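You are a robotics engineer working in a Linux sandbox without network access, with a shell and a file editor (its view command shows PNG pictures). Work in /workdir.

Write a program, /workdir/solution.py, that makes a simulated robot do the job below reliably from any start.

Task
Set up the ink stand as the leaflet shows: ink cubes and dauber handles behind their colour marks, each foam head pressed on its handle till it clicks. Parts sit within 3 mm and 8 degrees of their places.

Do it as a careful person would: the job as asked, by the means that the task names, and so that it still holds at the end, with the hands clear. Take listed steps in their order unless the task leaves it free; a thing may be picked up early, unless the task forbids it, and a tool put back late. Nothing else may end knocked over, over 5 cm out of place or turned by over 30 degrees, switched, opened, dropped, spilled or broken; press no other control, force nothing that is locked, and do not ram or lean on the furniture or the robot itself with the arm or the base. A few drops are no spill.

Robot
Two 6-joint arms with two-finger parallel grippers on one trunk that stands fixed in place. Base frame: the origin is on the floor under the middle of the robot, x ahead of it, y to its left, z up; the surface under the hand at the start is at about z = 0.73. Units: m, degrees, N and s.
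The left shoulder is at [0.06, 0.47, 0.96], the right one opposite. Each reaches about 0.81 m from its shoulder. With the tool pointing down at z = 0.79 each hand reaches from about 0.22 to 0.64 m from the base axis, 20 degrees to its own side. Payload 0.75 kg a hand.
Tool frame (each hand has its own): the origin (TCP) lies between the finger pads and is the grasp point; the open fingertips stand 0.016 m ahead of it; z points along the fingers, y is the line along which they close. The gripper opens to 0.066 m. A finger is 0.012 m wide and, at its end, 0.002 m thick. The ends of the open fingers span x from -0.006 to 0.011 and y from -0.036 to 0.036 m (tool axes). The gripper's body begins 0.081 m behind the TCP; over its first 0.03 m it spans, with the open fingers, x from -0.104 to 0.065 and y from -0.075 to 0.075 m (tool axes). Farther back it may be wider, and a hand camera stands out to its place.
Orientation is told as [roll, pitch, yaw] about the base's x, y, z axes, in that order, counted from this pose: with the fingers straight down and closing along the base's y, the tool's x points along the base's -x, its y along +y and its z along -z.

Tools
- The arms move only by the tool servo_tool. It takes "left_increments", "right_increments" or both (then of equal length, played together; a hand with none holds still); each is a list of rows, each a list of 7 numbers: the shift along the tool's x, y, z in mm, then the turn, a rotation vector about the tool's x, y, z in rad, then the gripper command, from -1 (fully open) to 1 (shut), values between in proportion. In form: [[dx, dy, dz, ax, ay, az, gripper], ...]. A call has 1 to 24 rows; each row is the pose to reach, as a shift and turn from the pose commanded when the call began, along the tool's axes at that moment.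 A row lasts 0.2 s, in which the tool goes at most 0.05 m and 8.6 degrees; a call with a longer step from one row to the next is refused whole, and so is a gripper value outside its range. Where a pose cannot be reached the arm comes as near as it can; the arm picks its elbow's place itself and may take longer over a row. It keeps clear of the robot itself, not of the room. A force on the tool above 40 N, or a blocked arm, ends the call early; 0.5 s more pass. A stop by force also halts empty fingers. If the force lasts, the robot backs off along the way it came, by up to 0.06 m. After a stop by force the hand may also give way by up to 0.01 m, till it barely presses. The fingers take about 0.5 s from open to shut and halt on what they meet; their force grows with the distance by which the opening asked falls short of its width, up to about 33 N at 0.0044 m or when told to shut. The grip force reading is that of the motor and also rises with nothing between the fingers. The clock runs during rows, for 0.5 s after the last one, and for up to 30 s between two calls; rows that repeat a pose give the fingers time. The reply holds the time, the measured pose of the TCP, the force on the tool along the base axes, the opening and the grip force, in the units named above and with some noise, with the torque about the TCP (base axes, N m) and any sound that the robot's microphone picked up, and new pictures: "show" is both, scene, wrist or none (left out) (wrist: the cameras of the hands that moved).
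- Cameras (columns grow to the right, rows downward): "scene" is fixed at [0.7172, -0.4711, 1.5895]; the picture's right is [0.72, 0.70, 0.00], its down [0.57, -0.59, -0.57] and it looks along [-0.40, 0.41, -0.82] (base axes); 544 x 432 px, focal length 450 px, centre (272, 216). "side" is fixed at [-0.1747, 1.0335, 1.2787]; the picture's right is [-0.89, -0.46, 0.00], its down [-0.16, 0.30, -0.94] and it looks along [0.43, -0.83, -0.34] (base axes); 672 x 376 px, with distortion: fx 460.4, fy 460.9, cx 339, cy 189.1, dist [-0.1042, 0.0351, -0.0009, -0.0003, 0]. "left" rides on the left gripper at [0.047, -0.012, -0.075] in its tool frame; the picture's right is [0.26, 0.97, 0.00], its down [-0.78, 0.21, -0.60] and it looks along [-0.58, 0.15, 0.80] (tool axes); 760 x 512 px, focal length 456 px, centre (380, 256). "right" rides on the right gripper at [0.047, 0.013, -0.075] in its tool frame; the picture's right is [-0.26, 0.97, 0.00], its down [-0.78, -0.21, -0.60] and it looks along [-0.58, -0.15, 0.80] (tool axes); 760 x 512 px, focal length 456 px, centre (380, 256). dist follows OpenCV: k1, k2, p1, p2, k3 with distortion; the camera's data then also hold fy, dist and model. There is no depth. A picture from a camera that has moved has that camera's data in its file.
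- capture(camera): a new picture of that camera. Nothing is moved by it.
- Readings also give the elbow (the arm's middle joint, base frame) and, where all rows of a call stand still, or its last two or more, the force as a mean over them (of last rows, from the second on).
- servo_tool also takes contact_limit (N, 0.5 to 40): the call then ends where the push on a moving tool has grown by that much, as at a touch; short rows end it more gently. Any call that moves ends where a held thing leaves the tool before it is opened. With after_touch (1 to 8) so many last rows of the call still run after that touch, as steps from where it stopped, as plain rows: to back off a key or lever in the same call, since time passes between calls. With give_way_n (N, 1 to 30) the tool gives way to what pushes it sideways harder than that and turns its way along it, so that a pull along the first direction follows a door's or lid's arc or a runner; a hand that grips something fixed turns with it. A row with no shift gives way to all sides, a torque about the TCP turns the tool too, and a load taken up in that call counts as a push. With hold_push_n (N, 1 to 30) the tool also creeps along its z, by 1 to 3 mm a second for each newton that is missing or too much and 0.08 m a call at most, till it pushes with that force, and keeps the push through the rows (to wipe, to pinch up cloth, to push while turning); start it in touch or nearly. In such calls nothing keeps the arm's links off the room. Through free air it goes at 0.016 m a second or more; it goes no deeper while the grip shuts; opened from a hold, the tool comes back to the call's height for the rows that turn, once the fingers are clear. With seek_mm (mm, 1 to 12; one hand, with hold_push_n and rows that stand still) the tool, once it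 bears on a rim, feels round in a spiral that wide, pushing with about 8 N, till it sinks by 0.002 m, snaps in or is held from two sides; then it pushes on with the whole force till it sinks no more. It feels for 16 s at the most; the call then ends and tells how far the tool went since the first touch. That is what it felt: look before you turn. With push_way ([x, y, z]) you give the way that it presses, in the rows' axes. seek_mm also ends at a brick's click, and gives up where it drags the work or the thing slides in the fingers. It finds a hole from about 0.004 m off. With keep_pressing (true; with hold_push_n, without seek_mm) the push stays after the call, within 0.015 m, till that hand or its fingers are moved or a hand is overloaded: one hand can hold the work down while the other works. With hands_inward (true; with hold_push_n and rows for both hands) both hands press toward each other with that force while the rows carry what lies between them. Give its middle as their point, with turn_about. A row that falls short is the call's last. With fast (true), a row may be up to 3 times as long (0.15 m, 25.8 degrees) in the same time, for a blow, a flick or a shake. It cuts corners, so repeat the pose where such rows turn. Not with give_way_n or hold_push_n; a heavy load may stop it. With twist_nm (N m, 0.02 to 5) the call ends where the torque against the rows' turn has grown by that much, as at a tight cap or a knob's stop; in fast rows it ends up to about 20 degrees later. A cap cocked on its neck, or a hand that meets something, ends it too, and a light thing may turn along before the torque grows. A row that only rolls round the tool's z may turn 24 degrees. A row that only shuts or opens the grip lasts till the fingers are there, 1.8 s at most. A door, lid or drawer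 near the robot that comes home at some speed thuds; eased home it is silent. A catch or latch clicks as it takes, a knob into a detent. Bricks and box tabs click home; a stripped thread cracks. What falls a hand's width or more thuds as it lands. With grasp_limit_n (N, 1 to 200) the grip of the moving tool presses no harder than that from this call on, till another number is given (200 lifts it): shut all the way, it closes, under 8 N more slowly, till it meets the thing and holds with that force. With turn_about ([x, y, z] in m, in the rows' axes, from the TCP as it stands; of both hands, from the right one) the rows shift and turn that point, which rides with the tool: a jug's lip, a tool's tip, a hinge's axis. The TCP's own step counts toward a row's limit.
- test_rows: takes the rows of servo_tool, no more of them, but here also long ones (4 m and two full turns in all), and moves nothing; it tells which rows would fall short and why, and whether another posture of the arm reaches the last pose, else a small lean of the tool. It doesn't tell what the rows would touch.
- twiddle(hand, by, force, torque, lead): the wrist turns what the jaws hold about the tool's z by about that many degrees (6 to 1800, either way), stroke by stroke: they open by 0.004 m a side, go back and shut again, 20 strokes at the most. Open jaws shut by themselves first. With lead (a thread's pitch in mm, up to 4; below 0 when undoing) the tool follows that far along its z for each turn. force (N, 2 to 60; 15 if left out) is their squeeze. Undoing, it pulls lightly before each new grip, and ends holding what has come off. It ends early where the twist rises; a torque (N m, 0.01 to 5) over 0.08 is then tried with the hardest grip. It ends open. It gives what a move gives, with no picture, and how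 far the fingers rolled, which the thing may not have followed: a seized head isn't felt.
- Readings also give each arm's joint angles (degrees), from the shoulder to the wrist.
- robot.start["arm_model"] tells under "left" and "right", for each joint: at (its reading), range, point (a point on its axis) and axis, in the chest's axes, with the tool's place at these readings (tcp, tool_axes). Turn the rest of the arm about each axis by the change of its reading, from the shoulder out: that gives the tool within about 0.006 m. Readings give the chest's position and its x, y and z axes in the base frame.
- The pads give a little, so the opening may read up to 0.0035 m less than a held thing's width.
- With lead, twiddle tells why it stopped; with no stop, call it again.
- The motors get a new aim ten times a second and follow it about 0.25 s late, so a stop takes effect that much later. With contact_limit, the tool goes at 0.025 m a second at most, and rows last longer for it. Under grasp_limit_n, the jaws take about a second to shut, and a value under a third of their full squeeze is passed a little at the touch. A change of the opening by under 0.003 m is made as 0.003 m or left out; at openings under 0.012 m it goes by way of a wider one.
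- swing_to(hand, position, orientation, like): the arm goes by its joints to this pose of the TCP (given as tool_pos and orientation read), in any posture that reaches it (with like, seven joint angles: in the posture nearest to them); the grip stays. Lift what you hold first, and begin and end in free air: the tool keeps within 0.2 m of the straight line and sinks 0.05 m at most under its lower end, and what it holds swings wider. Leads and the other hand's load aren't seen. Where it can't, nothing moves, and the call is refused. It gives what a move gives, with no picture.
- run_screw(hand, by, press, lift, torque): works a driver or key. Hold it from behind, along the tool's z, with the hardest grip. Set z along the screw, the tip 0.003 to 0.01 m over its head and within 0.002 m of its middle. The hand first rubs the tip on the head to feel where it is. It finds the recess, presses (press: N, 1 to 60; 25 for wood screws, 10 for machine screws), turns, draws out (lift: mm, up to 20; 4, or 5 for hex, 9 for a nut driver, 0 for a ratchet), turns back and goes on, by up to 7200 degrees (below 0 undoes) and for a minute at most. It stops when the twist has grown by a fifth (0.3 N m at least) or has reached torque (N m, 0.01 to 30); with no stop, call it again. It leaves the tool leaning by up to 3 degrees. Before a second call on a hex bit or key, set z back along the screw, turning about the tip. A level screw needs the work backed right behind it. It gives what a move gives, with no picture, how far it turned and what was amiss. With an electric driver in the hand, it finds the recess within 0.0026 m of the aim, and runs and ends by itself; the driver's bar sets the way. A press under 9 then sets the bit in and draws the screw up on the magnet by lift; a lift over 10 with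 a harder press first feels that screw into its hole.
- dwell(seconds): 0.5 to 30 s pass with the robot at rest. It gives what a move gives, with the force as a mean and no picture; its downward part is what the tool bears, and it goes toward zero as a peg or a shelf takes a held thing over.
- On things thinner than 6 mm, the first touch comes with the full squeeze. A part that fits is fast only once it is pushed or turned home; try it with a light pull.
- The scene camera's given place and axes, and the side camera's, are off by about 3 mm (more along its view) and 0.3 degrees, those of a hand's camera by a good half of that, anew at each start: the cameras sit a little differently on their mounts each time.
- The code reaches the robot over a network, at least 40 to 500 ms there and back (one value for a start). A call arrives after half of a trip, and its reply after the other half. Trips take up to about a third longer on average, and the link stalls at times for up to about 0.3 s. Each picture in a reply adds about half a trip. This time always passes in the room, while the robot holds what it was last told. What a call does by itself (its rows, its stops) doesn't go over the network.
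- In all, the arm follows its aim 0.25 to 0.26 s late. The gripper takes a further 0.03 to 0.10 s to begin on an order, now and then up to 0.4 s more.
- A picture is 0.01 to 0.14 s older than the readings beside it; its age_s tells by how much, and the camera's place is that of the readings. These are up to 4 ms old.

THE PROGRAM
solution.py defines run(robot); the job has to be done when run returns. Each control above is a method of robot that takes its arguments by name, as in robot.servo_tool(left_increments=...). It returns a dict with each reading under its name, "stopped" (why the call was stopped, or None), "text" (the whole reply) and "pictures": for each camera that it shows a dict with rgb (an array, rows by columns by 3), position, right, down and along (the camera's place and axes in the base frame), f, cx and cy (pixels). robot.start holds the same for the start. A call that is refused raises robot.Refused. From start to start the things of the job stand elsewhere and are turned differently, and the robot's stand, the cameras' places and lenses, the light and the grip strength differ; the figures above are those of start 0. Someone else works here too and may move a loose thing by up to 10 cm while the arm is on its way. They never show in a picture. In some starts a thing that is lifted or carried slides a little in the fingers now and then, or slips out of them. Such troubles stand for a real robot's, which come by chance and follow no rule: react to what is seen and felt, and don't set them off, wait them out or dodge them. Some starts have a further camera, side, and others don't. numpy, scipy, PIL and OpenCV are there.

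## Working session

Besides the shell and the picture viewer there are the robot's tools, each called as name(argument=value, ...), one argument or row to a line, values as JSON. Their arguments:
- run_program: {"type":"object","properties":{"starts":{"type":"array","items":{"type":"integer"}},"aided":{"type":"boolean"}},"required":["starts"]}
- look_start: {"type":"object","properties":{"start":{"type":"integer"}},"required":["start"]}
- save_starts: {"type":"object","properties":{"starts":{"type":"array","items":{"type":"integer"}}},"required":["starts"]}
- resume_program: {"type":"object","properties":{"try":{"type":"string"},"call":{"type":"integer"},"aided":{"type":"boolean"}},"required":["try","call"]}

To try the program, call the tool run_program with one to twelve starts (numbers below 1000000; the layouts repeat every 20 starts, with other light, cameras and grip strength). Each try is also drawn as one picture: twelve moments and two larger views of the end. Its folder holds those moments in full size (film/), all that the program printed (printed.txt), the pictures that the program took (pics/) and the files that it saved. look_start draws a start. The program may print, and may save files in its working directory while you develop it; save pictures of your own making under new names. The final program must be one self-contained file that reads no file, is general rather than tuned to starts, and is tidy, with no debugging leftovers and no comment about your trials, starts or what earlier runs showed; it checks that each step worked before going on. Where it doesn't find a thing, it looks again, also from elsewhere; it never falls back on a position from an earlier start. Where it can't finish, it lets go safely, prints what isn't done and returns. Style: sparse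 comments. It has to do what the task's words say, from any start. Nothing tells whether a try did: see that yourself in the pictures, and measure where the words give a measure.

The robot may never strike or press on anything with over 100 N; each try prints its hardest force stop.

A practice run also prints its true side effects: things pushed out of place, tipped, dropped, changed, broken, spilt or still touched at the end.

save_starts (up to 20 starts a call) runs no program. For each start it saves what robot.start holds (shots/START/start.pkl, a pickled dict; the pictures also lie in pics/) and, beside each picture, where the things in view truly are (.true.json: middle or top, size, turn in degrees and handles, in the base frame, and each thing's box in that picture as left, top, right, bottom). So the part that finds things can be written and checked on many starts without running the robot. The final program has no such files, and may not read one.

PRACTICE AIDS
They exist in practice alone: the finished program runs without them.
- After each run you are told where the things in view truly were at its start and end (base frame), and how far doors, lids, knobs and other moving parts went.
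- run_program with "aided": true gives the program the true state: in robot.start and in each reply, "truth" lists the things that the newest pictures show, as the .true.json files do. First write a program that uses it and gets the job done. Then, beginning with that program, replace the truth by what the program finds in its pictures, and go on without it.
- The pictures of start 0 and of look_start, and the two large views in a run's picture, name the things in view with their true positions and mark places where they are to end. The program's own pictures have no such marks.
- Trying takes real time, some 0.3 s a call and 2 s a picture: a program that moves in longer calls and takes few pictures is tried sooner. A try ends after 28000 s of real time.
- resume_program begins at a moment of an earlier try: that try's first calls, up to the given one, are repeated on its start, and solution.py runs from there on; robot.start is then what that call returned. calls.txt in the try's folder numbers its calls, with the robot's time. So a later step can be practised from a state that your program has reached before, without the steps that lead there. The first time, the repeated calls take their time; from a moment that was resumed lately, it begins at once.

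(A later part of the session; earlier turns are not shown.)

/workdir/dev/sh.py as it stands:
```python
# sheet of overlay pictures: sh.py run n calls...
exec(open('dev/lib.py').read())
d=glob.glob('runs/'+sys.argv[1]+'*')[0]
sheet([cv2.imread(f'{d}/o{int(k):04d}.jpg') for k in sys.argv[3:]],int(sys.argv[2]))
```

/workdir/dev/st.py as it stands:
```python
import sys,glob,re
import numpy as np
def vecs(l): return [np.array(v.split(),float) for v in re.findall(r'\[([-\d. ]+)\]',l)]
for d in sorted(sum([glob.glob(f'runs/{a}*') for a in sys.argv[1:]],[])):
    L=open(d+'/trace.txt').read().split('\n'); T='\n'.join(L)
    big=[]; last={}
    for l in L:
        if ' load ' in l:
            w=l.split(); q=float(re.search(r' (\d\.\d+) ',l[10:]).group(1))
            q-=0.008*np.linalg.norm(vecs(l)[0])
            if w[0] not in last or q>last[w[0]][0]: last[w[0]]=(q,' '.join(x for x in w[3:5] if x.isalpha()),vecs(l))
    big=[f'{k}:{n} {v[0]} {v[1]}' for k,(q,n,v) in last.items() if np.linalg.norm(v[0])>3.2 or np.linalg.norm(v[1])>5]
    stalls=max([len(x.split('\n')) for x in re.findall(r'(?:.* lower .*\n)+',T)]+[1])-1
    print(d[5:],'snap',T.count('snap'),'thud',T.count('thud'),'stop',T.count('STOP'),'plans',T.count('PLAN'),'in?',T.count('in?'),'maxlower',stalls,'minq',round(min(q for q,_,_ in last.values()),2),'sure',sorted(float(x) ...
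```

run_program(
  starts=[25078,26069,27070,28071,29072,30073,31074,32075,33076,34077,35063,36079],
)

```text
start 25078: the program ran to its end; ended at 816 s after 439 calls; force stops 0; side effects: none; picture: runs/027_start25078/film.png
truly, at the start (base frame, m): ink stand base middle [0.43, -0.02, 0.765], turned -90.0 degrees; dauber rail middle [0.262, -0.031, 0.745], turned -98.0 degrees; ink cube middle [0.279, 0.256, 0.75], turned -83.0 degrees; dauber handle middle [0.382, 0.188, 0.775], turned -90.0 degrees; ink cube middle [0.474, 0.319, 0.75], turned -83.0 degrees; dauber handle middle [0.479, 0.256, 0.775], turned -90.0 degrees; ink cube middle [0.289, 0.321, 0.75], turned -95.0 degrees; dauber handle middle [0.293, 0.189, 0.775], turned -90.0 degrees; ink cube middle [0.379, -0.298, 0.75], turned -82.0 degrees; dauber handle middle [0.471, -0.362, 0.775], turned -90.0 degrees; ink cube middle [0.481, -0.295, 0.75], turned -103.0 degrees; dauber handle middle [0.3, -0.309, 0.775], turned 143.0 degrees; ink cube middle [0.288, -0.359, 0.75], turned -95.0 degrees; dauber handle middle [0.379, -0.359, 0.775], turned -90.0 degrees; foam head middle [0.479, 0.201, 0.751], turned 122.0 degrees; foam head middle [0.355, 0.239, 0.751], turned 95.0 degrees
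truly, at the end (base frame, m): ink stand base middle [0.43, -0.02, 0.765], turned -90.0 degrees; dauber rail middle [0.466, -0.02, 0.781], turned -90.0 degrees; ink cube middle [0.407, 0.095, 0.768], turned -90.0 degrees; dauber handle middle [0.467, 0.095, 0.793], turned -98.0 degrees; ink cube middle [0.405, 0.05, 0.768], turned -90.0 degrees; dauber handle middle [0.467, 0.049, 0.793], turned -99.0 degrees; ink cube middle [0.406, 0.002, 0.768], turned -90.0 degrees; dauber handle middle [0.466, 0.003, 0.793], turned -80.0 degrees; ink cube middle [0.406, -0.043, 0.768], turned -90.0 degrees; dauber handle middle [0.465, -0.043, 0.793], turned -80.0 degrees; ink cube middle [0.406, -0.089, 0.768], turned -90.0 degrees; dauber handle middle [0.465, -0.09, 0.793], turned 151.0 degrees; ink cube middle [0.406, -0.135, 0.768], turned -90.0 degrees; dauber handle middle [0.466, -0.135, 0.793], turned -76.0 degrees; foam head middle [0.467, 0.095, 0.835], turned 123.0 degrees; foam head middle [0.467, 0.049, 0.835], turned 72.0 degrees
the purple cube is not where it was
The ink stand is set up.

start 26069: the program ran to its end; ended at 945 s after 453 calls; force stops 0; side effects: none; picture: runs/027_start26069/film.png
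truly, at the start (base frame, m): ink stand base middle [0.424, -0.076, 0.765], turned -90.0 degrees; dauber rail middle [0.289, -0.076, 0.745], turned -90.0 degrees; ink cube middle [0.274, 0.2, 0.75], turned -83.0 degrees; dauber handle middle [0.377, 0.132, 0.775], turned -90.0 degrees; ink cube middle [0.469, 0.263, 0.75], turned -83.0 degrees; dauber handle middle [0.485, 0.188, 0.775], turned 50.0 degrees; ink cube middle [0.284, 0.265, 0.75], turned -96.0 degrees; dauber handle middle [0.287, 0.132, 0.775], turned -90.0 degrees; ink cube middle [0.373, -0.354, 0.75], turned -82.0 degrees; dauber handle middle [0.465, -0.418, 0.775], turned -90.0 degrees; ink cube middle [0.476, -0.352, 0.75], turned -103.0 degrees; dauber handle middle [0.28, -0.348, 0.775], turned -90.0 degrees; ink cube middle [0.282, -0.415, 0.75], turned -95.0 degrees; dauber handle middle [0.373, -0.415, 0.775], turned -90.0 degrees; foam head middle [0.476, 0.13, 0.751], turned -90.0 degrees; foam head middle [0.369, 0.199, 0.751], turned -90.0 degrees
truly, at the end (base frame, m): ink stand base middle [0.425, -0.076, 0.765], turned -90.0 degrees; dauber rail middle [0.46, -0.076, 0.781], turned -90.0 degrees; ink cube middle [0.401, 0.038, 0.768], turned -90.0 degrees; dauber handle middle [0.461, 0.039, 0.793], turned -100.0 degrees; ink cube middle [0.401, -0.008, 0.768], turned -90.0 degrees; dauber handle middle [0.46, -0.007, 0.793], turned 27.0 degrees; ink cube middle [0.4, -0.054, 0.768], turned -90.0 degrees; dauber handle middle [0.461, -0.053, 0.793], turned -99.0 degrees; ink cube middle [0.4, -0.099, 0.768], turned -90.0 degrees; dauber handle middle [0.46, -0.1, 0.793], turned -81.0 degrees; ink cube middle [0.401, -0.145, 0.768], turned -90.0 degrees; dauber handle middle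 [0.461, -0.146, 0.793], turned -77.0 degrees; ink cube middle [0.401, -0.191, 0.768], turned -90.0 degrees; dauber handle middle [0.46, -0.192, 0.793], turned -83.0 degrees; foam head middle [0.461, 0.039, 0.835], turned -79.0 degrees; foam head middle [0.46, -0.007, 0.835], turned -117.0 degrees
The ink stand is set up.

start 27070: the program ran to its end; ended at 911 s after 498 calls; force stops 0; side effects: none; picture: runs/027_start27070/film.png
truly, at the start (base frame, m): ink stand base middle [0.48, -0.07, 0.765], turned -90.0 degrees; dauber rail middle [0.345, -0.07, 0.745], turned -90.0 degrees; ink cube middle [0.329, 0.206, 0.75], turned -83.0 degrees; dauber handle middle [0.432, 0.138, 0.775], turned -90.0 degrees; ink cube middle [0.524, 0.269, 0.75], turned -83.0 degrees; dauber handle middle [0.53, 0.206, 0.775], turned -90.0 degrees; ink cube middle [0.339, 0.271, 0.75], turned -95.0 degrees; dauber handle middle [0.343, 0.139, 0.775], turned -90.0 degrees; ink cube middle [0.429, -0.348, 0.75], turned -82.0 degrees; dauber handle middle [0.521, -0.412, 0.775], turned -90.0 degrees; ink cube middle [0.531, -0.345, 0.75], turned -103.0 degrees; dauber handle middle [0.336, -0.342, 0.775], turned -90.0 degrees; ink cube middle [0.338, -0.409, 0.75], turned -95.0 degrees; dauber handle middle [0.429, -0.409, 0.775], turned -90.0 degrees; foam head middle [0.531, 0.137, 0.751], turned -90.0 degrees; foam head middle [0.424, 0.205, 0.751], turned -90.0 degrees
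truly, at the end (base frame, m): ink stand base middle [0.48, -0.07, 0.765], turned -90.0 degrees; dauber rail middle [0.516, -0.07, 0.781], turned -90.0 degrees; ink cube middle [0.456, 0.044, 0.768], turned -90.0 degrees; dauber handle middle [0.516, 0.045, 0.793], turned -96.0 degrees; ink cube middle [0.456, -0.001, 0.768], turned -90.0 degrees; dauber handle middle [0.517, -0.001, 0.793], turned -118.0 degrees; ink cube middle [0.456, -0.046, 0.768], turned -90.0 degrees; dauber handle middle [0.516, -0.047, 0.793], turned -106.0 degrees; ink cube middle [0.455, -0.093, 0.768], turned -90.0 degrees; ink cube middle [0.456, -0.138, 0.768], turned -90.0 degrees; dauber handle middle [0.516, -0.139, 0.793], turned -89.0 degrees; ink cube middle [0.456, -0.185, 0.768], turned -90.0 degrees; dauber handle middle [0.517, -0.185, 0.793], turned -81.0 degrees; foam head middle [0.516, 0.045, 0.835], turned -80.0 degrees; foam head middle [0.517, -0.001, 0.835], turned -85.0 degrees; foam head middle [0.516, -0.047, 0.835], turned -23.0 degrees
The ink stand is set up.

start 28071: the program ran to its end; ended at 872 s after 486 calls; force stops 0; side effects: none; picture: runs/027_start28071/film.png
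truly, at the start (base frame, m): ink stand base middle [0.53, -0.02, 0.765], turned -90.0 degrees; dauber rail middle [0.395, -0.02, 0.745], turned -90.0 degrees; ink cube middle [0.379, 0.256, 0.75], turned -83.0 degrees; dauber handle middle [0.482, 0.188, 0.775], turned -90.0 degrees; ink cube middle [0.574, 0.319, 0.75], turned -83.0 degrees; dauber handle middle [0.58, 0.256, 0.775], turned -90.0 degrees; ink cube middle [0.389, 0.321, 0.75], turned -95.0 degrees; dauber handle middle [0.393, 0.189, 0.775], turned -90.0 degrees; ink cube middle [0.479, -0.298, 0.75], turned -82.0 degrees; dauber handle middle [0.571, -0.362, 0.775], turned -90.0 degrees; ink cube middle [0.581, -0.295, 0.75], turned -103.0 degrees; dauber handle middle [0.386, -0.292, 0.775], turned -90.0 degrees; ink cube middle [0.388, -0.359, 0.75], turned -95.0 degrees; dauber handle middle [0.479, -0.359, 0.775], turned -90.0 degrees; foam head middle [0.573, 0.189, 0.751], turned -33.0 degrees; foam head middle [0.474, 0.255, 0.751], turned -90.0 degrees
truly, at the end (base frame, m): ink stand base middle [0.515, -0.003, 0.765], turned -93.0 degrees; dauber rail middle [0.55, -0.006, 0.781], turned -93.0 degrees; ink cube middle [0.496, 0.113, 0.768], turned -93.0 degrees; dauber handle middle [0.556, 0.11, 0.793], turned -96.0 degrees; ink cube middle [0.495, 0.066, 0.768], turned -93.0 degrees; dauber handle middle [0.555, 0.063, 0.793], turned -111.0 degrees; ink cube middle [0.493, 0.02, 0.768], turned -93.0 degrees; dauber handle middle [0.551, 0.018, 0.793], turned -98.0 degrees; ink cube middle [0.49, -0.025, 0.768], turned -93.0 degrees; dauber handle middle [0.549, -0.029, 0.793], turned -71.0 degrees; ink cube middle [0.487, -0.072, 0.768], turned -93.0 degrees; dauber handle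 middle [0.548, -0.074, 0.793], turned -84.0 degrees; ink cube middle [0.485, -0.117, 0.768], turned -92.0 degrees; dauber handle middle [0.544, -0.121, 0.793], turned -65.0 degrees; foam head middle [0.556, 0.11, 0.835], turned -2.0 degrees; foam head middle [0.555, 0.063, 0.835], turned -87.0 degrees
The ink stand is set up.

start 29072: the program ran to its end; ended at 914 s after 518 calls; force stops 0; side effects: none; picture: runs/027_start29072/film.png
truly, at the start (base frame, m): ink stand base middle [0.48, -0.12, 0.765], turned -90.0 degrees; dauber rail middle [0.345, -0.12, 0.745], turned -90.0 degrees; ink cube middle [0.329, 0.156, 0.75], turned -83.0 degrees; dauber handle middle [0.432, 0.088, 0.775], turned -90.0 degrees; ink cube middle [0.524, 0.219, 0.75], turned -83.0 degrees; dauber handle middle [0.53, 0.156, 0.775], turned -90.0 degrees; ink cube middle [0.339, 0.221, 0.75], turned -95.0 degrees; dauber handle middle [0.343, 0.089, 0.775], turned -90.0 degrees; ink cube middle [0.429, -0.398, 0.75], turned -82.0 degrees; dauber handle middle [0.521, -0.462, 0.775], turned -90.0 degrees; ink cube middle [0.531, -0.395, 0.75], turned -103.0 degrees; dauber handle middle [0.336, -0.392, 0.775], turned -90.0 degrees; ink cube middle [0.338, -0.459, 0.75], turned -95.0 degrees; dauber handle middle [0.429, -0.459, 0.775], turned -90.0 degrees; foam head middle [0.531, 0.087, 0.751], turned -90.0 degrees; foam head middle [0.424, 0.155, 0.751], turned -90.0 degrees
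truly, at the end (base frame, m): ink stand base middle [0.48, -0.12, 0.765], turned -90.0 degrees; dauber rail middle [0.516, -0.121, 0.781], turned -90.0 degrees; ink cube middle [0.456, -0.005, 0.768], turned -90.0 degrees; dauber handle middle [0.517, -0.005, 0.793], turned -85.0 degrees; ink cube middle [0.457, -0.051, 0.768], turned -90.0 degrees; dauber handle middle [0.516, -0.052, 0.793], turned -100.0 degrees; ink cube middle [0.457, -0.096, 0.768], turned -90.0 degrees; dauber handle middle [0.516, -0.098, 0.793], turned -111.0 degrees; ink cube middle [0.456, -0.143, 0.768], turned -90.0 degrees; dauber handle middle [0.516, -0.143, 0.793], turned -63.0 degrees; ink cube middle [0.456, -0.189, 0.768], turned -90.0 degrees; dauber handle middle [0.516, -0.189, 0.793], turned -70.0 degrees; ink cube middle [0.456, -0.235, 0.768], turned -89.0 degrees; dauber handle middle [0.516, -0.235, 0.793], turned -70.0 degrees; foam head middle [0.517, -0.005, 0.835], turned -93.0 degrees; foam head middle [0.516, -0.052, 0.835], turned -87.0 degrees
The ink stand is set up.

start 30073: the program ran to its end; ended at 887 s after 449 calls; force stops 0; side effects: none; picture: runs/027_start30073/film.png
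truly, at the start (base frame, m): ink stand base middle [0.43, -0.029, 0.765], turned -90.0 degrees; dauber rail middle [0.295, -0.03, 0.745], turned -90.0 degrees; ink cube middle [0.277, 0.245, 0.75], turned -83.0 degrees; dauber handle middle [0.381, 0.178, 0.775], turned -90.0 degrees; ink cube middle [0.472, 0.31, 0.75], turned -83.0 degrees; dauber handle middle [0.477, 0.247, 0.775], turned -90.0 degrees; ink cube middle [0.286, 0.311, 0.75], turned -95.0 degrees; dauber handle middle [0.291, 0.178, 0.775], turned -90.0 degrees; ink cube middle [0.38, -0.308, 0.75], turned -82.0 degrees; dauber handle middle [0.473, -0.371, 0.775], turned -90.0 degrees; ink cube middle [0.483, -0.304, 0.75], turned -102.0 degrees; dauber handle middle [0.287, -0.303, 0.775], turned -90.0 degrees; ink cube middle [0.29, -0.369, 0.75], turned -95.0 degrees; dauber handle middle [0.38, -0.369, 0.775], turned -90.0 degrees; foam head middle [0.479, 0.178, 0.751], turned -90.0 degrees; foam head middle [0.356, 0.232, 0.751], turned -177.0 degrees
truly, at the end (base frame, m): ink stand base middle [0.43, -0.029, 0.765], turned -90.0 degrees; dauber rail middle [0.466, -0.029, 0.781], turned -89.0 degrees; ink cube middle [0.405, 0.085, 0.768], turned -90.0 degrees; dauber handle middle [0.465, 0.086, 0.793], turned -98.0 degrees; ink cube middle [0.405, 0.039, 0.768], turned -90.0 degrees; dauber handle middle [0.465, 0.039, 0.793], turned -99.0 degrees; ink cube middle [0.406, -0.007, 0.768], turned -89.0 degrees; dauber handle middle [0.465, -0.006, 0.793], turned -80.0 degrees; ink cube middle [0.405, -0.053, 0.768], turned -90.0 degrees; dauber handle middle [0.466, -0.053, 0.793], turned -80.0 degrees; ink cube middle [0.406, -0.098, 0.768], turned -90.0 degrees; dauber handle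 middle [0.467, -0.098, 0.793], turned -76.0 degrees; ink cube middle [0.406, -0.145, 0.768], turned -90.0 degrees; dauber handle middle [0.467, -0.145, 0.793], turned -71.0 degrees; foam head middle [0.465, 0.086, 0.835], turned -68.0 degrees; foam head middle [0.465, 0.039, 0.835], turned 164.0 degrees
the rail is not where it was
The ink stand is set up.

start 31074: the program ran to its end; ended at 781 s after 437 calls; force stops 0; side effects: none; picture: runs/027_start31074/film.png
truly, at the start (base frame, m): ink stand base middle [0.48, -0.02, 0.765], turned -90.0 degrees; dauber rail middle [0.307, 0.002, 0.745], turned 111.0 degrees; ink cube middle [0.329, 0.256, 0.75], turned -83.0 degrees; dauber handle middle [0.432, 0.188, 0.775], turned -90.0 degrees; ink cube middle [0.524, 0.319, 0.75], turned -83.0 degrees; dauber handle middle [0.53, 0.256, 0.775], turned -90.0 degrees; ink cube middle [0.339, 0.321, 0.75], turned -95.0 degrees; dauber handle middle [0.343, 0.189, 0.775], turned -90.0 degrees; ink cube middle [0.429, -0.298, 0.75], turned -82.0 degrees; dauber handle middle [0.539, -0.372, 0.775], turned 152.0 degrees; ink cube middle [0.531, -0.295, 0.75], turned -103.0 degrees; dauber handle middle [0.336, -0.292, 0.775], turned -90.0 degrees; ink cube middle [0.338, -0.359, 0.75], turned -95.0 degrees; dauber handle middle [0.429, -0.359, 0.775], turned -90.0 degrees; foam head middle [0.531, 0.187, 0.751], turned -90.0 degrees; foam head middle [0.424, 0.255, 0.751], turned -90.0 degrees
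truly, at the end (base frame, m): ink stand base middle [0.48, -0.02, 0.765], turned -90.0 degrees; dauber rail middle [0.516, -0.02, 0.781], turned 90.0 degrees; ink cube middle [0.456, 0.095, 0.768], turned -90.0 degrees; dauber handle middle [0.517, 0.094, 0.793], turned -79.0 degrees; ink cube middle [0.456, 0.048, 0.768], turned -90.0 degrees; dauber handle middle [0.516, 0.048, 0.793], turned -102.0 degrees; ink cube middle [0.456, 0.003, 0.768], turned -91.0 degrees; dauber handle middle [0.516, 0.003, 0.793], turned -140.0 degrees; ink cube middle [0.456, -0.043, 0.768], turned -90.0 degrees; dauber handle middle [0.516, -0.043, 0.793], turned -179.0 degrees; ink cube middle [0.457, -0.089, 0.768], turned -90.0 degrees; dauber handle middle [0.517, -0.089, 0.793], turned -74.0 degrees; ink cube middle [0.456, -0.134, 0.768], turned -90.0 degrees; dauber handle middle [0.515, -0.135, 0.793], turned -81.0 degrees; foam head middle [0.517, 0.094, 0.835], turned -67.0 degrees; foam head middle [0.516, 0.048, 0.835], turned -114.0 degrees
The ink stand is set up.

start 32075: the program ran to its end; ended at 845 s after 474 calls; force stops 0; side effects: none; picture: runs/027_start32075/film.png
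truly, at the start (base frame, m): ink stand base middle [0.519, -0.035, 0.765], turned -89.0 degrees; dauber rail middle [0.384, -0.038, 0.745], turned -89.0 degrees; ink cube middle [0.362, 0.238, 0.75], turned -82.0 degrees; dauber handle middle [0.467, 0.172, 0.775], turned -89.0 degrees; ink cube middle [0.556, 0.305, 0.75], turned -82.0 degrees; dauber handle middle [0.562, 0.242, 0.775], turned -89.0 degrees; ink cube middle [0.37, 0.303, 0.75], turned -94.0 degrees; dauber handle middle [0.377, 0.171, 0.775], turned -89.0 degrees; ink cube middle [0.474, -0.314, 0.75], turned -81.0 degrees; dauber handle middle [0.568, -0.376, 0.775], turned -89.0 degrees; ink cube middle [0.577, -0.309, 0.75], turned -101.0 degrees; dauber handle middle [0.381, -0.31, 0.775], turned -89.0 degrees; ink cube middle [0.385, -0.377, 0.75], turned -94.0 degrees; dauber handle middle [0.475, -0.375, 0.775], turned -89.0 degrees; foam head middle [0.565, 0.173, 0.751], turned -89.0 degrees; foam head middle [0.457, 0.239, 0.751], turned -89.0 degrees
truly, at the end (base frame, m): ink stand base middle [0.519, -0.035, 0.765], turned -89.0 degrees; dauber rail middle [0.554, -0.034, 0.781], turned -89.0 degrees; ink cube middle [0.493, 0.079, 0.768], turned -89.0 degrees; dauber handle middle [0.553, 0.081, 0.793], turned -83.0 degrees; ink cube middle [0.494, 0.033, 0.768], turned -89.0 degrees; dauber handle middle [0.553, 0.036, 0.793], turned -119.0 degrees; ink cube middle [0.495, -0.011, 0.768], turned -89.0 degrees; dauber handle middle [0.554, -0.012, 0.793], turned -95.0 degrees; ink cube middle [0.496, -0.058, 0.768], turned -89.0 degrees; dauber handle middle [0.555, -0.057, 0.793], turned -81.0 degrees; ink cube middle [0.497, -0.104, 0.768], turned -89.0 degrees; dauber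 handle middle [0.555, -0.103, 0.793], turned -66.0 degrees; ink cube middle [0.498, -0.15, 0.768], turned -88.0 degrees; dauber handle middle [0.557, -0.15, 0.793], turned -77.0 degrees; foam head middle [0.553, 0.081, 0.835], turned -81.0 degrees; foam head middle [0.553, 0.036, 0.835], turned -88.0 degrees
The ink stand is set up.

start 33076: the program ran to its end; ended at 851 s after 445 calls; force stops 0; side effects: none; picture: runs/027_start33076/film.png
truly, at the start (base frame, m): ink stand base middle [0.429, -0.028, 0.765], turned -90.0 degrees; dauber rail middle [0.294, -0.029, 0.745], turned -90.0 degrees; ink cube middle [0.277, 0.247, 0.75], turned -83.0 degrees; dauber handle middle [0.394, 0.183, 0.775], turned -177.0 degrees; ink cube middle [0.472, 0.311, 0.75], turned -83.0 degrees; dauber handle middle [0.478, 0.248, 0.775], turned -90.0 degrees; ink cube middle [0.287, 0.312, 0.75], turned -95.0 degrees; dauber handle middle [0.291, 0.18, 0.775], turned -90.0 degrees; ink cube middle [0.378, -0.306, 0.75], turned -82.0 degrees; dauber handle middle [0.47, -0.37, 0.775], turned -90.0 degrees; ink cube middle [0.494, -0.3, 0.75], turned -15.0 degrees; dauber handle middle [0.285, -0.301, 0.775], turned -90.0 degrees; ink cube middle [0.287, -0.367, 0.75], turned -95.0 degrees; dauber handle middle [0.378, -0.368, 0.775], turned -90.0 degrees; foam head middle [0.479, 0.178, 0.751], turned -90.0 degrees; foam head middle [0.372, 0.247, 0.751], turned -90.0 degrees
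truly, at the end (base frame, m): ink stand base middle [0.429, -0.028, 0.765], turned -90.0 degrees; dauber rail middle [0.464, -0.028, 0.781], turned -90.0 degrees; ink cube middle [0.405, 0.087, 0.768], turned -90.0 degrees; dauber handle middle [0.465, 0.087, 0.793], turned 173.0 degrees; ink cube middle [0.404, 0.041, 0.768], turned -90.0 degrees; dauber handle middle [0.465, 0.041, 0.793], turned -99.0 degrees; ink cube middle [0.405, -0.006, 0.768], turned -90.0 degrees; dauber handle middle [0.465, -0.006, 0.793], turned -100.0 degrees; ink cube middle [0.405, -0.051, 0.768], turned -90.0 degrees; dauber handle middle [0.465, -0.051, 0.793], turned -80.0 degrees; ink cube middle [0.405, -0.097, 0.768], turned 0.0 degrees; dauber handle middle [0.465, -0.098, 0.793], turned -82.0 degrees; ink cube middle [0.405, -0.143, 0.768], turned -90.0 degrees; dauber handle middle [0.465, -0.143, 0.793], turned -63.0 degrees; foam head middle [0.465, 0.087, 0.835], turned -79.0 degrees; foam head middle [0.465, 0.041, 0.835], turned -115.0 degrees
the red cube is not where it was
The ink stand is set up.

start 34077: the program ran to its end; ended at 891 s after 454 calls; force stops 0; side effects: none; picture: runs/027_start34077/film.png
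truly, at the start (base frame, m): ink stand base middle [0.47, -0.038, 0.765], turned -88.0 degrees; dauber rail middle [0.311, -0.039, 0.745], turned -78.0 degrees; ink cube middle [0.311, 0.233, 0.75], turned -82.0 degrees; dauber handle middle [0.416, 0.169, 0.775], turned -88.0 degrees; ink cube middle [0.505, 0.302, 0.75], turned -82.0 degrees; dauber handle middle [0.512, 0.239, 0.775], turned -88.0 degrees; ink cube middle [0.319, 0.299, 0.75], turned -94.0 degrees; dauber handle middle [0.327, 0.166, 0.775], turned -88.0 degrees; ink cube middle [0.427, -0.317, 0.75], turned -80.0 degrees; dauber handle middle [0.521, -0.379, 0.775], turned -88.0 degrees; ink cube middle [0.529, -0.312, 0.75], turned -101.0 degrees; dauber handle middle [0.333, -0.314, 0.775], turned -88.0 degrees; ink cube middle [0.338, -0.381, 0.75], turned -94.0 degrees; dauber handle middle [0.428, -0.378, 0.775], turned -88.0 degrees; foam head middle [0.515, 0.17, 0.751], turned -88.0 degrees; foam head middle [0.406, 0.236, 0.751], turned -88.0 degrees
truly, at the end (base frame, m): ink stand base middle [0.47, -0.038, 0.765], turned -88.0 degrees; dauber rail middle [0.505, -0.037, 0.781], turned -88.0 degrees; ink cube middle [0.443, 0.076, 0.768], turned -89.0 degrees; dauber handle middle [0.502, 0.078, 0.793], turned -85.0 degrees; ink cube middle [0.445, 0.03, 0.768], turned -89.0 degrees; dauber handle middle [0.504, 0.031, 0.793], turned -95.0 degrees; ink cube middle [0.446, -0.015, 0.768], turned -88.0 degrees; dauber handle middle [0.504, -0.014, 0.793], turned -78.0 degrees; ink cube middle [0.446, -0.062, 0.768], turned -88.0 degrees; dauber handle middle [0.506, -0.061, 0.793], turned -60.0 degrees; ink cube middle [0.448, -0.108, 0.768], turned -88.0 degrees; dauber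 handle middle [0.507, -0.107, 0.793], turned -80.0 degrees; ink cube middle [0.449, -0.153, 0.768], turned -88.0 degrees; dauber handle middle [0.508, -0.152, 0.793], turned -65.0 degrees; foam head middle [0.502, 0.078, 0.835], turned -60.0 degrees; foam head middle [0.504, 0.031, 0.835], turned -90.0 degrees
the red head is not where it was
The ink stand is set up.

start 35063: the program ran to its end; ended at 1074 s after 566 calls; force stops 0; side effects: none; picture: runs/027_start35063/film.png
truly, at the start (base frame, m): ink stand base middle [0.404, -0.037, 0.765], turned 96.0 degrees; dauber rail middle [0.292, -0.034, 0.745], turned -89.0 degrees; ink cube middle [0.272, 0.242, 0.75], turned -83.0 degrees; dauber handle middle [0.377, 0.175, 0.775], turned -89.0 degrees; ink cube middle [0.467, 0.308, 0.75], turned -83.0 degrees; dauber handle middle [0.473, 0.244, 0.775], turned -89.0 degrees; ink cube middle [0.282, 0.307, 0.75], turned -95.0 degrees; dauber handle middle [0.287, 0.175, 0.775], turned -89.0 degrees; ink cube middle [0.378, -0.31, 0.75], turned -81.0 degrees; dauber handle middle [0.472, -0.373, 0.775], turned -89.0 degrees; ink cube middle [0.481, -0.307, 0.75], turned -102.0 degrees; dauber handle middle [0.285, -0.306, 0.775], turned -89.0 degrees; ink cube middle [0.288, -0.372, 0.75], turned -95.0 degrees; dauber handle middle [0.379, -0.372, 0.775], turned -89.0 degrees; foam head middle [0.475, 0.175, 0.751], turned -89.0 degrees; foam head middle [0.367, 0.243, 0.751], turned -89.0 degrees
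truly, at the end (base frame, m): ink stand base middle [0.404, -0.037, 0.765], turned 96.0 degrees; dauber rail middle [0.368, -0.041, 0.781], turned -84.0 degrees; ink cube middle [0.439, -0.149, 0.768], turned -84.0 degrees; dauber handle middle [0.378, -0.156, 0.793], turned -96.0 degrees; ink cube middle [0.434, -0.104, 0.768], turned -84.0 degrees; dauber handle middle [0.375, -0.109, 0.793], turned -114.0 degrees; ink cube middle [0.43, -0.057, 0.768], turned -84.0 degrees; dauber handle middle [0.37, -0.064, 0.793], turned -94.0 degrees; ink cube middle [0.426, -0.011, 0.768], turned -85.0 degrees; dauber handle middle [0.366, -0.018, 0.793], turned -70.0 degrees; ink cube middle [0.42, 0.034, 0.768], turned -85.0 degrees; dauber handle middle [0.361, 0.027, 0.793], turned -75.0 degrees; ink cube middle [0.417, 0.079, 0.768], turned -85.0 degrees; dauber handle middle [0.357, 0.074, 0.793], turned -56.0 degrees; foam head middle [0.378, -0.156, 0.835], turned -128.0 degrees; foam head middle [0.375, -0.109, 0.835], turned -85.0 degrees
The ink stand is set up.

start 36079: the program ran to its end; ended at 826 s after 472 calls; force stops 0; side effects: none; picture: runs/027_start36079/film.png
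truly, at the start (base frame, m): ink stand base middle [0.475, -0.033, 0.765], turned -89.0 degrees; dauber rail middle [0.34, -0.035, 0.745], turned -89.0 degrees; ink cube middle [0.319, 0.24, 0.75], turned -82.0 degrees; dauber handle middle [0.424, 0.174, 0.775], turned -89.0 degrees; ink cube middle [0.514, 0.307, 0.75], turned -82.0 degrees; dauber handle middle [0.52, 0.244, 0.775], turned -89.0 degrees; ink cube middle [0.328, 0.306, 0.75], turned -95.0 degrees; dauber handle middle [0.334, 0.173, 0.775], turned -89.0 degrees; ink cube middle [0.428, -0.312, 0.75], turned -81.0 degrees; dauber handle middle [0.522, -0.374, 0.775], turned -89.0 degrees; ink cube middle [0.531, -0.307, 0.75], turned -102.0 degrees; dauber handle middle [0.335, -0.308, 0.775], turned -89.0 degrees; ink cube middle [0.339, -0.374, 0.75], turned -94.0 degrees; dauber handle middle [0.429, -0.373, 0.775], turned -89.0 degrees; foam head middle [0.541, 0.159, 0.751], turned -10.0 degrees; foam head middle [0.414, 0.241, 0.751], turned -89.0 degrees
truly, at the end (base frame, m): ink stand base middle [0.475, -0.033, 0.765], turned -89.0 degrees; dauber rail middle [0.511, -0.033, 0.781], turned -89.0 degrees; ink cube middle [0.45, 0.082, 0.768], turned -90.0 degrees; dauber handle middle [0.509, 0.083, 0.793], turned -85.0 degrees; ink cube middle [0.45, 0.035, 0.768], turned -89.0 degrees; dauber handle middle [0.51, 0.037, 0.793], turned -110.0 degrees; ink cube middle [0.451, -0.01, 0.768], turned -89.0 degrees; dauber handle middle [0.51, -0.01, 0.793], turned -79.0 degrees; ink cube middle [0.451, -0.057, 0.768], turned -89.0 degrees; dauber handle middle [0.511, -0.056, 0.793], turned -59.0 degrees; ink cube middle [0.452, -0.102, 0.768], turned -89.0 degrees; dauber handle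 middle [0.512, -0.102, 0.793], turned -81.0 degrees; ink cube middle [0.453, -0.148, 0.768], turned -89.0 degrees; dauber handle middle [0.514, -0.148, 0.793], turned -61.0 degrees; foam head middle [0.509, 0.083, 0.835], turned 28.0 degrees; foam head middle [0.51, 0.037, 0.835], turned -111.0 degrees
the rail is not where it was
The ink stand is set up.
```

```bash
cd /workdir && python dev/st.py 027 | cut -c1-330; echo; grep -c . v/m2.txt; grep BAD v/m2.txt | cut -c1-170; pgrep -f m2.py; tail -3 v/m2.txt
```

```text
027_start25078 snap 6 thud 0 stop 0 plans 20 in? 19 maxlower 6 minq 0.7 sure [-0.15, 0.45, 0.49] | ['405 the purple cube is not where it was'] []
027_start26069 snap 6 thud 0 stop 0 plans 20 in? 19 maxlower 5 minq 0.62 sure [-0.03, 0.44, 0.48] | [] []
027_start27070 snap 6 thud 0 stop 0 plans 21 in? 20 maxlower 12 minq 0.67 sure [-0.12, 0.28, 0.41] | [] ['78:red handle [ 4.7 -0.1 -1.6] [ 0.1  4.5 -0. ]', '410:yellow cube [ 0.6 -0.3  4.4] [-0.1  2.4 -0.5]']
027_start28071 snap 6 thud 0 stop 0 plans 20 in? 19 maxlower 6 minq 0.68 sure [0.42, 0.51, 0.53] | [] ['160:green handle [2.1 0.1 3. ] [-0.1  0.5  0.1]']
027_start29072 snap 6 thud 0 stop 0 plans 24 in? 19 maxlower 6 minq 0.63 sure [0.34, 0.47, 0.5] | [] []
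027_start30073 snap 6 thud 0 stop 0 plans 20 in? 19 maxlower 6 minq 0.6 sure [-0.22, -0.15, -0.14] | ['37 the rail is not where it was'] []
027_start31074 snap 6 thud 0 stop 0 plans 19 in? 19 maxlower 5 minq 0.7 sure [0.48, 0.52, 0.55] | [] []
027_start32075 snap 6 thud 0 stop 0 plans 22 in? 19 maxlower 6 minq 0.62 sure [0.44, 0.46, 0.49] | [] []
027_start33076 snap 6 thud 0 stop 0 plans 20 in? 19 maxlower 6 minq 0.69 sure [-0.22, 0.43, 0.52] | ['322 the red cube is not where it was'] []
027_start34077 snap 6 thud 0 stop 0 plans 21 in? 19 maxlower 5 minq 0.65 sure [-0.09, 0.44, 0.54] | ['179 the red head is not where it was'] ['195:orange head [-2.5  0.1 -2.6] [-0.3 -1.5  0.1]', '337:red cube [ 0.8 -0.   3.4] [0.  1.9 0.2]']
027_start35063 snap 6 thud 0 stop 0 plans 27 in? 19 maxlower 5 minq 0.65 sure [0.49, 0.5, 0.5] | [] []
027_start36079 snap 6 thud 0 stop 0 plans 22 in? 19 maxlower 6 minq 0.63 sure [-0.15, 0.43, 0.54] | ['31 the rail is not where it was'] []

420
BAD 026_start23067 rail [465.  -86.7] 103 [None] 1 near 11.8
BAD 026_start23067 rail [495.1 -10.2] 88 [None] 3 near 13.8
BAD 026_start23067 rail [490.1   2.3] 91 [None] 1 near 19.9
BAD 026_start23067 rail [471.7 -98.3] 99 [None] 1 near 17.0
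ok 025_start7070 yellow head [412.2 199.7] -34 [('', 0.0), ('', 0.9)] 4 near 25.0
ok 025_start8071 red cube [426.1 260.5] 30 [('', 1.9)] 0 near 25.0
ok 025_start9072 red head [508.9 149.9] 163 [('', 1.8)] 0 near 25.0
```

View /workdir/runs/027_start27070/film.png

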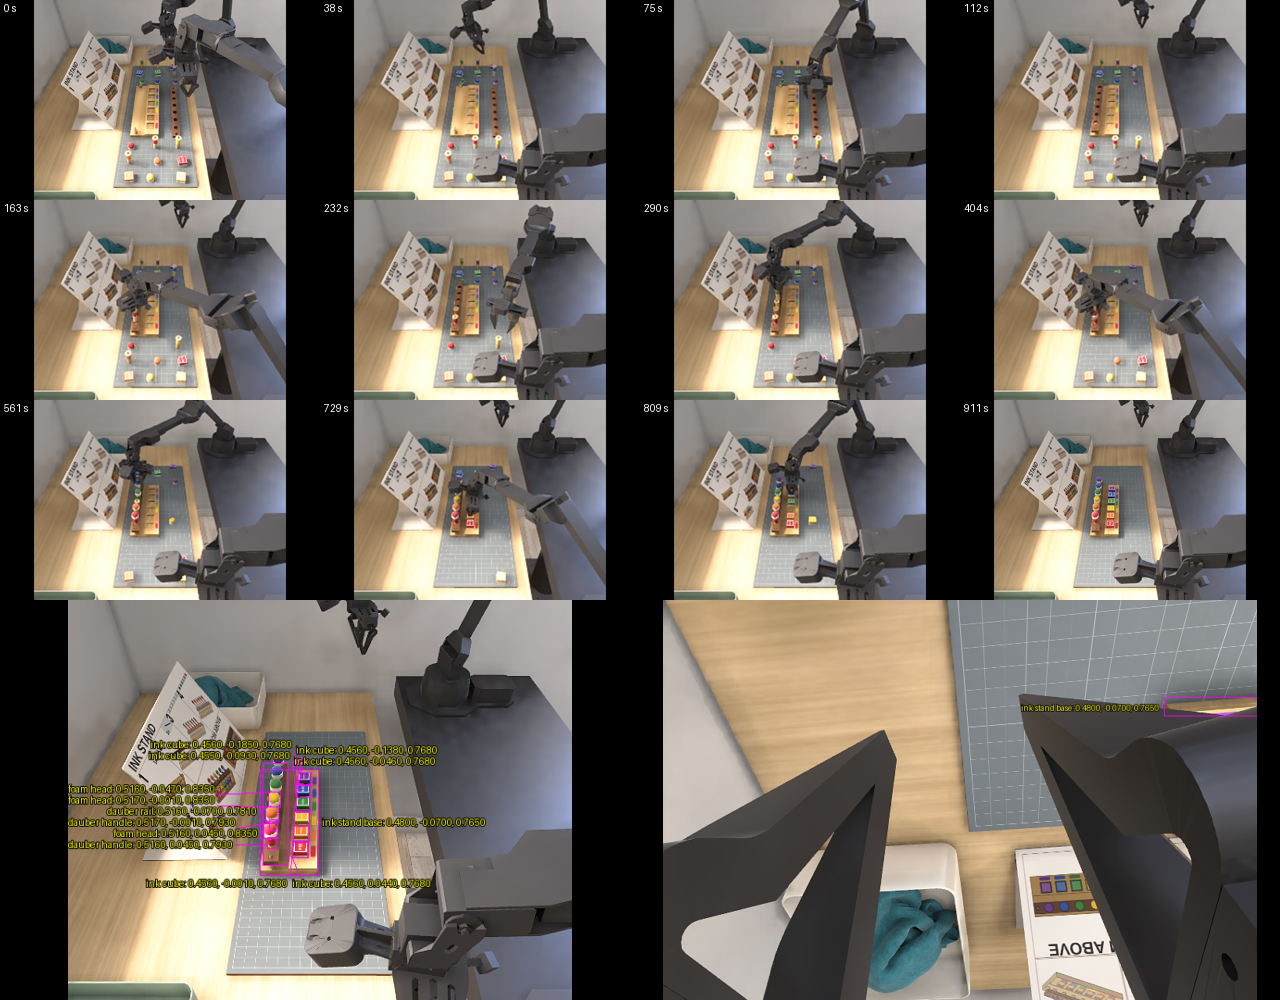

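```bash
cd /workdir && awk '$1>=72 && $1<=104' runs/027_start27070/trace.txt | cut -c1-150; for r in 027_start27070 027_start26069 027_start29072 026_start17061; do grep -H "sure \(-\|0\.[0-3]\)" runs/$r/trace.txt | cut -c10-190; done
```

```text
  72  187   lower [-2.3  0.2] [ 1.  -0.2 30.1] [-12.  12.   4.]
  73  191   lower [ 0.2 -0.6] [ 3.3 -2.8 30.5] [0. 1. 7.]
  74  195   lower [-2.5  3.7] [ 0.4  0.6 28.7] [ 6. -7. -2.]
  75  199   lower [-1.4 -2.5] [ 1.  -1.8 23.8] [-17.  16.  -0.]
  76  203   lower [0. 0.] [ 0.7 -0.9 11.3] [-16.  15.   1.]
  77  207   lower [0. 0.] [ 1.7 -1.8  0.4] [-17.  14.   2.]
  78  210 load red handle 0.72 99 [ 4.7 -0.1 -1.7] [ 0.1  4.4 -0. ] [ 3.6 -0.   6.4]
  78  210 load red handle 0.72 99 [ 4.7 -0.1 -1.7] [ 0.1  4.4 -0. ] [ 3.6 -0.   6.4]
  78  210 load red handle 0.73 99 [ 4.7 -0.1 -1.6] [ 0.1  4.5 -0. ] [ 3.6 -0.   6.5]
  78  210 in? [-2.   2.3  1.3] [3.1 2.7 0. ] False
  80  215 load red handle 0.74 130 [-0.1  0.   0. ] [-0.  -0.1  0. ] [ 3.6 -0.   6.5]
  80  215 taker rail 0.5 106 [ 0.1  0.8 -0. ] 0.2
  81  217   settle [ 2.  -0.7  0.6] [-0.2 -0.4 -0.2]
  82  218   settle [ 1.  -1.2  0.5] [-0.2 -0.3 -0.3]
  83  219   settle [ 1.1 -1.1  2.9] [-0.1 -0.2  0.1]
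  84  221   settle [-0.4 -0.4  1.8] [-0.  -0.  -0.1]
  85  222   settle [-0.   0.1  0.3] [ 0.1 -0.  -0.2]
  86  225   lower [0. 0.] [ 1.2 -2.3 29.8] [-3.  3.  3.]
  87  227   lower [0. 0.] [ 1.2 -1.7 29.1] [ 9. -8. -2.]
  88  231   lower [-1.4  1.9] [-0.2  1.  27. ] [ 7. -6. -6.]
  89  234   lower [0. 0.] [ 1.4 -0.2 16.2] [-15.  13.  -1.]
  90  238   lower [0. 0.] [ 0.9 -0.4  5.9] [-9.  7.  3.]
  91  241   lower [0. 0.] [ 2.1 -1.3 -0.2] [ 6. -5.  6.]
  92  244 load red handle 0.73 98 [ 1.2  0.  -0.3] [-0.   1.2  0. ] [3.6 0.  6.6]
  92  244 load red handle 0.72 97 [ 1.2  0.1 -0.3] [-0.   1.2  0. ] [3.6 0.  6.6]
  92  244 load red handle 0.73 98 [ 1.2  0.  -0.4] [-0.   1.2  0. ] [ 3.6 -0.   6.6]
  92  244 in? [ 1.1 -0.5  0.3] [ 0.6  0.3 -0. ] False
  95  250 seated red handle 0.84 128 [0.7 0.1 0.2] [ 0.  -0.1 -0. ] (31, 1.38) sure 0.74
  95  250 checkpoint 95
  95  251 PLAN orange handle left hand 2.36 tilt 26.0 [-0.8  0.  71.4] 48.0 to [506.5 -10.8  18. ]
  96  252   way left hand height 107.3 room 16.1
  98  254 target orange handle 0.7 140 [-0.3 -0.1 -0. ] True
  99  255   settle [1.1 0.5 0.3] [-0.  -0.   0.3]
 100  256   settle [-1.   0.4  0.3] [-0.1 -0.1  0.2]
 101  257   settle [-0.6  0.1  0.2] [ 0.1 -0.1 -0.2]
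 102  259 shut 0.0225 32.5
 102  259   way left hand height 175.1 room 19.0
 104  266   base 0.77 [-0.4  0.3  0.3] [-0.   0.1 -0.1] 1
 104  266 load orange handle 0.74 123 [-0.   0.3 -0.3] [-0.3 -0.   0.2] [ 2.5 -0.1  7. ]
 104  266 taker rail 0.46 78 [ 0.7 -0.3  0. ] -0.0
start27070/trace.txt:  28   62 seated purple cube 0.33 334 [-2.1  1.4  0.1] [-0.1 -0.5  0.1] (63, 0.56) sure -0.12
start27070/trace.txt: 494  982 seated yellow handle 0.68 31 [-0.3 -0.1 -0.1] [-0.1  0.2 -0. ] (82, 1.72) sure 0.28
start26069/trace.txt:  28   61 seated purple cube 0.38 187 [-1.3  1.2 -0.6] [-0.  -0.  -0.1] (62, 0.5) sure -0.03
start29072/trace.txt: 516  935 seated rail 0.4 640 [-0.3 -0.5 -0.1] [-0.  -0.7 -0.1] None sure 0.34
start17061/trace.txt: 529 1187 seated green head 0.0 0 [0. 0. 0.] [0. 0. 0.] None sure -0.15
```

```bash
cd /workdir && awk '$1>=53 && $1<=72' runs/027_start27070/trace.txt | cut -c1-150; ls runs/027_start27070/o00[5-8]*.jpg; python dev/sh.py 027_start27070 2 $(ls runs/027_start27070/o006*.jpg | tail -1 | sed 's/.*o0*//; s/.jpg//') 78
```

```text
  53  145   base 0.73 [-0.1  0.1 -0. ] [-0. -0.  0.] 2
  53  145 seated rail 0.82 238 [ 0.4 -0.6  0.7] [-0.1 -0.2 -0.1] None sure 0.77
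  53  145 checkpoint 53
  53  146 effort 0.1
  53  146 PLAN red handle left hand 0.96 tilt 15.0 [ 0.6  0.  71.4] 48.0 to [505.9  35.3  18. ]
  53  146   way right hand height 101.0 room 20.0
  55  150   way left hand height 110.0 room 20.0
  57  153   base 0.59 [ 0.5 -0.1 -0.2] [-0.1  0.  -0. ] 2
  57  153 target red handle 0.79 158 [ 0.1 -0.1  0. ] True
  58  154   settle [ 1.6 -1.4  1.8] [-0.2 -0.4  0.1]
  59  155   settle [-1.2 -0.2  1.4] [-0.   0.  -0.2]
  60  156   settle [ 0.5 -0.1  0.7] [ 0.1 -0.1 -0.4]
  61  157 shut 0.0225 32.4
  61  157   way left hand height 155.9 room 20.0
  63  162   base 0.82 [-0.2  0.1 -0. ] [-0. -0. -0.] 1
  63  162 load red handle 0.76 136 [-1.  -0.8 -0.8] [ 0.7 -0.4 -0.2] [ 3.7 -0.   6.6]
  63  162 taker rail 0.49 123 [ 0.7 -0.1  0. ] 0.0
  64  163   settle [ 1.1 -0.3 -0. ] [ 0.  -0.1  0.1]
  65  164   settle [0.3 0.3 0.4] [ 0.  -0.1 -0.1]
  66  167   lower [0. 0.] [ 2.4 -1.5 30.2] [ 6. -6.  6.]
  67  170   lower [0. 0.] [ 2.1 -1.4 30.2] [-3.  4. -1.]
  68  173   lower [-2.2  1.6] [-1.   0.5 27.4] [ 19. -18.  -3.]
  69  176   lower [0. 0.] [ 3.  -2.5 30.2] [-15.  14.   4.]
  70  180   lower [-1.9  1.4] [ 1.7 -1.4 30.1] [ 17. -16.   0.]
  71  184   lower [-1.1  2.2] [ 1.1 -0.4 30.1] [-10.   9.   4.]
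  72  187   lower [-2.3  0.2] [ 1.  -0.2 30.1] [-12.  12.   4.]
runs/027_start27070/o0050.jpg
runs/027_start27070/o0053.jpg
runs/027_start27070/o0057.jpg
runs/027_start27070/o0063.jpg
runs/027_start27070/o0078.jpg
runs/027_start27070/o0080.jpg
```

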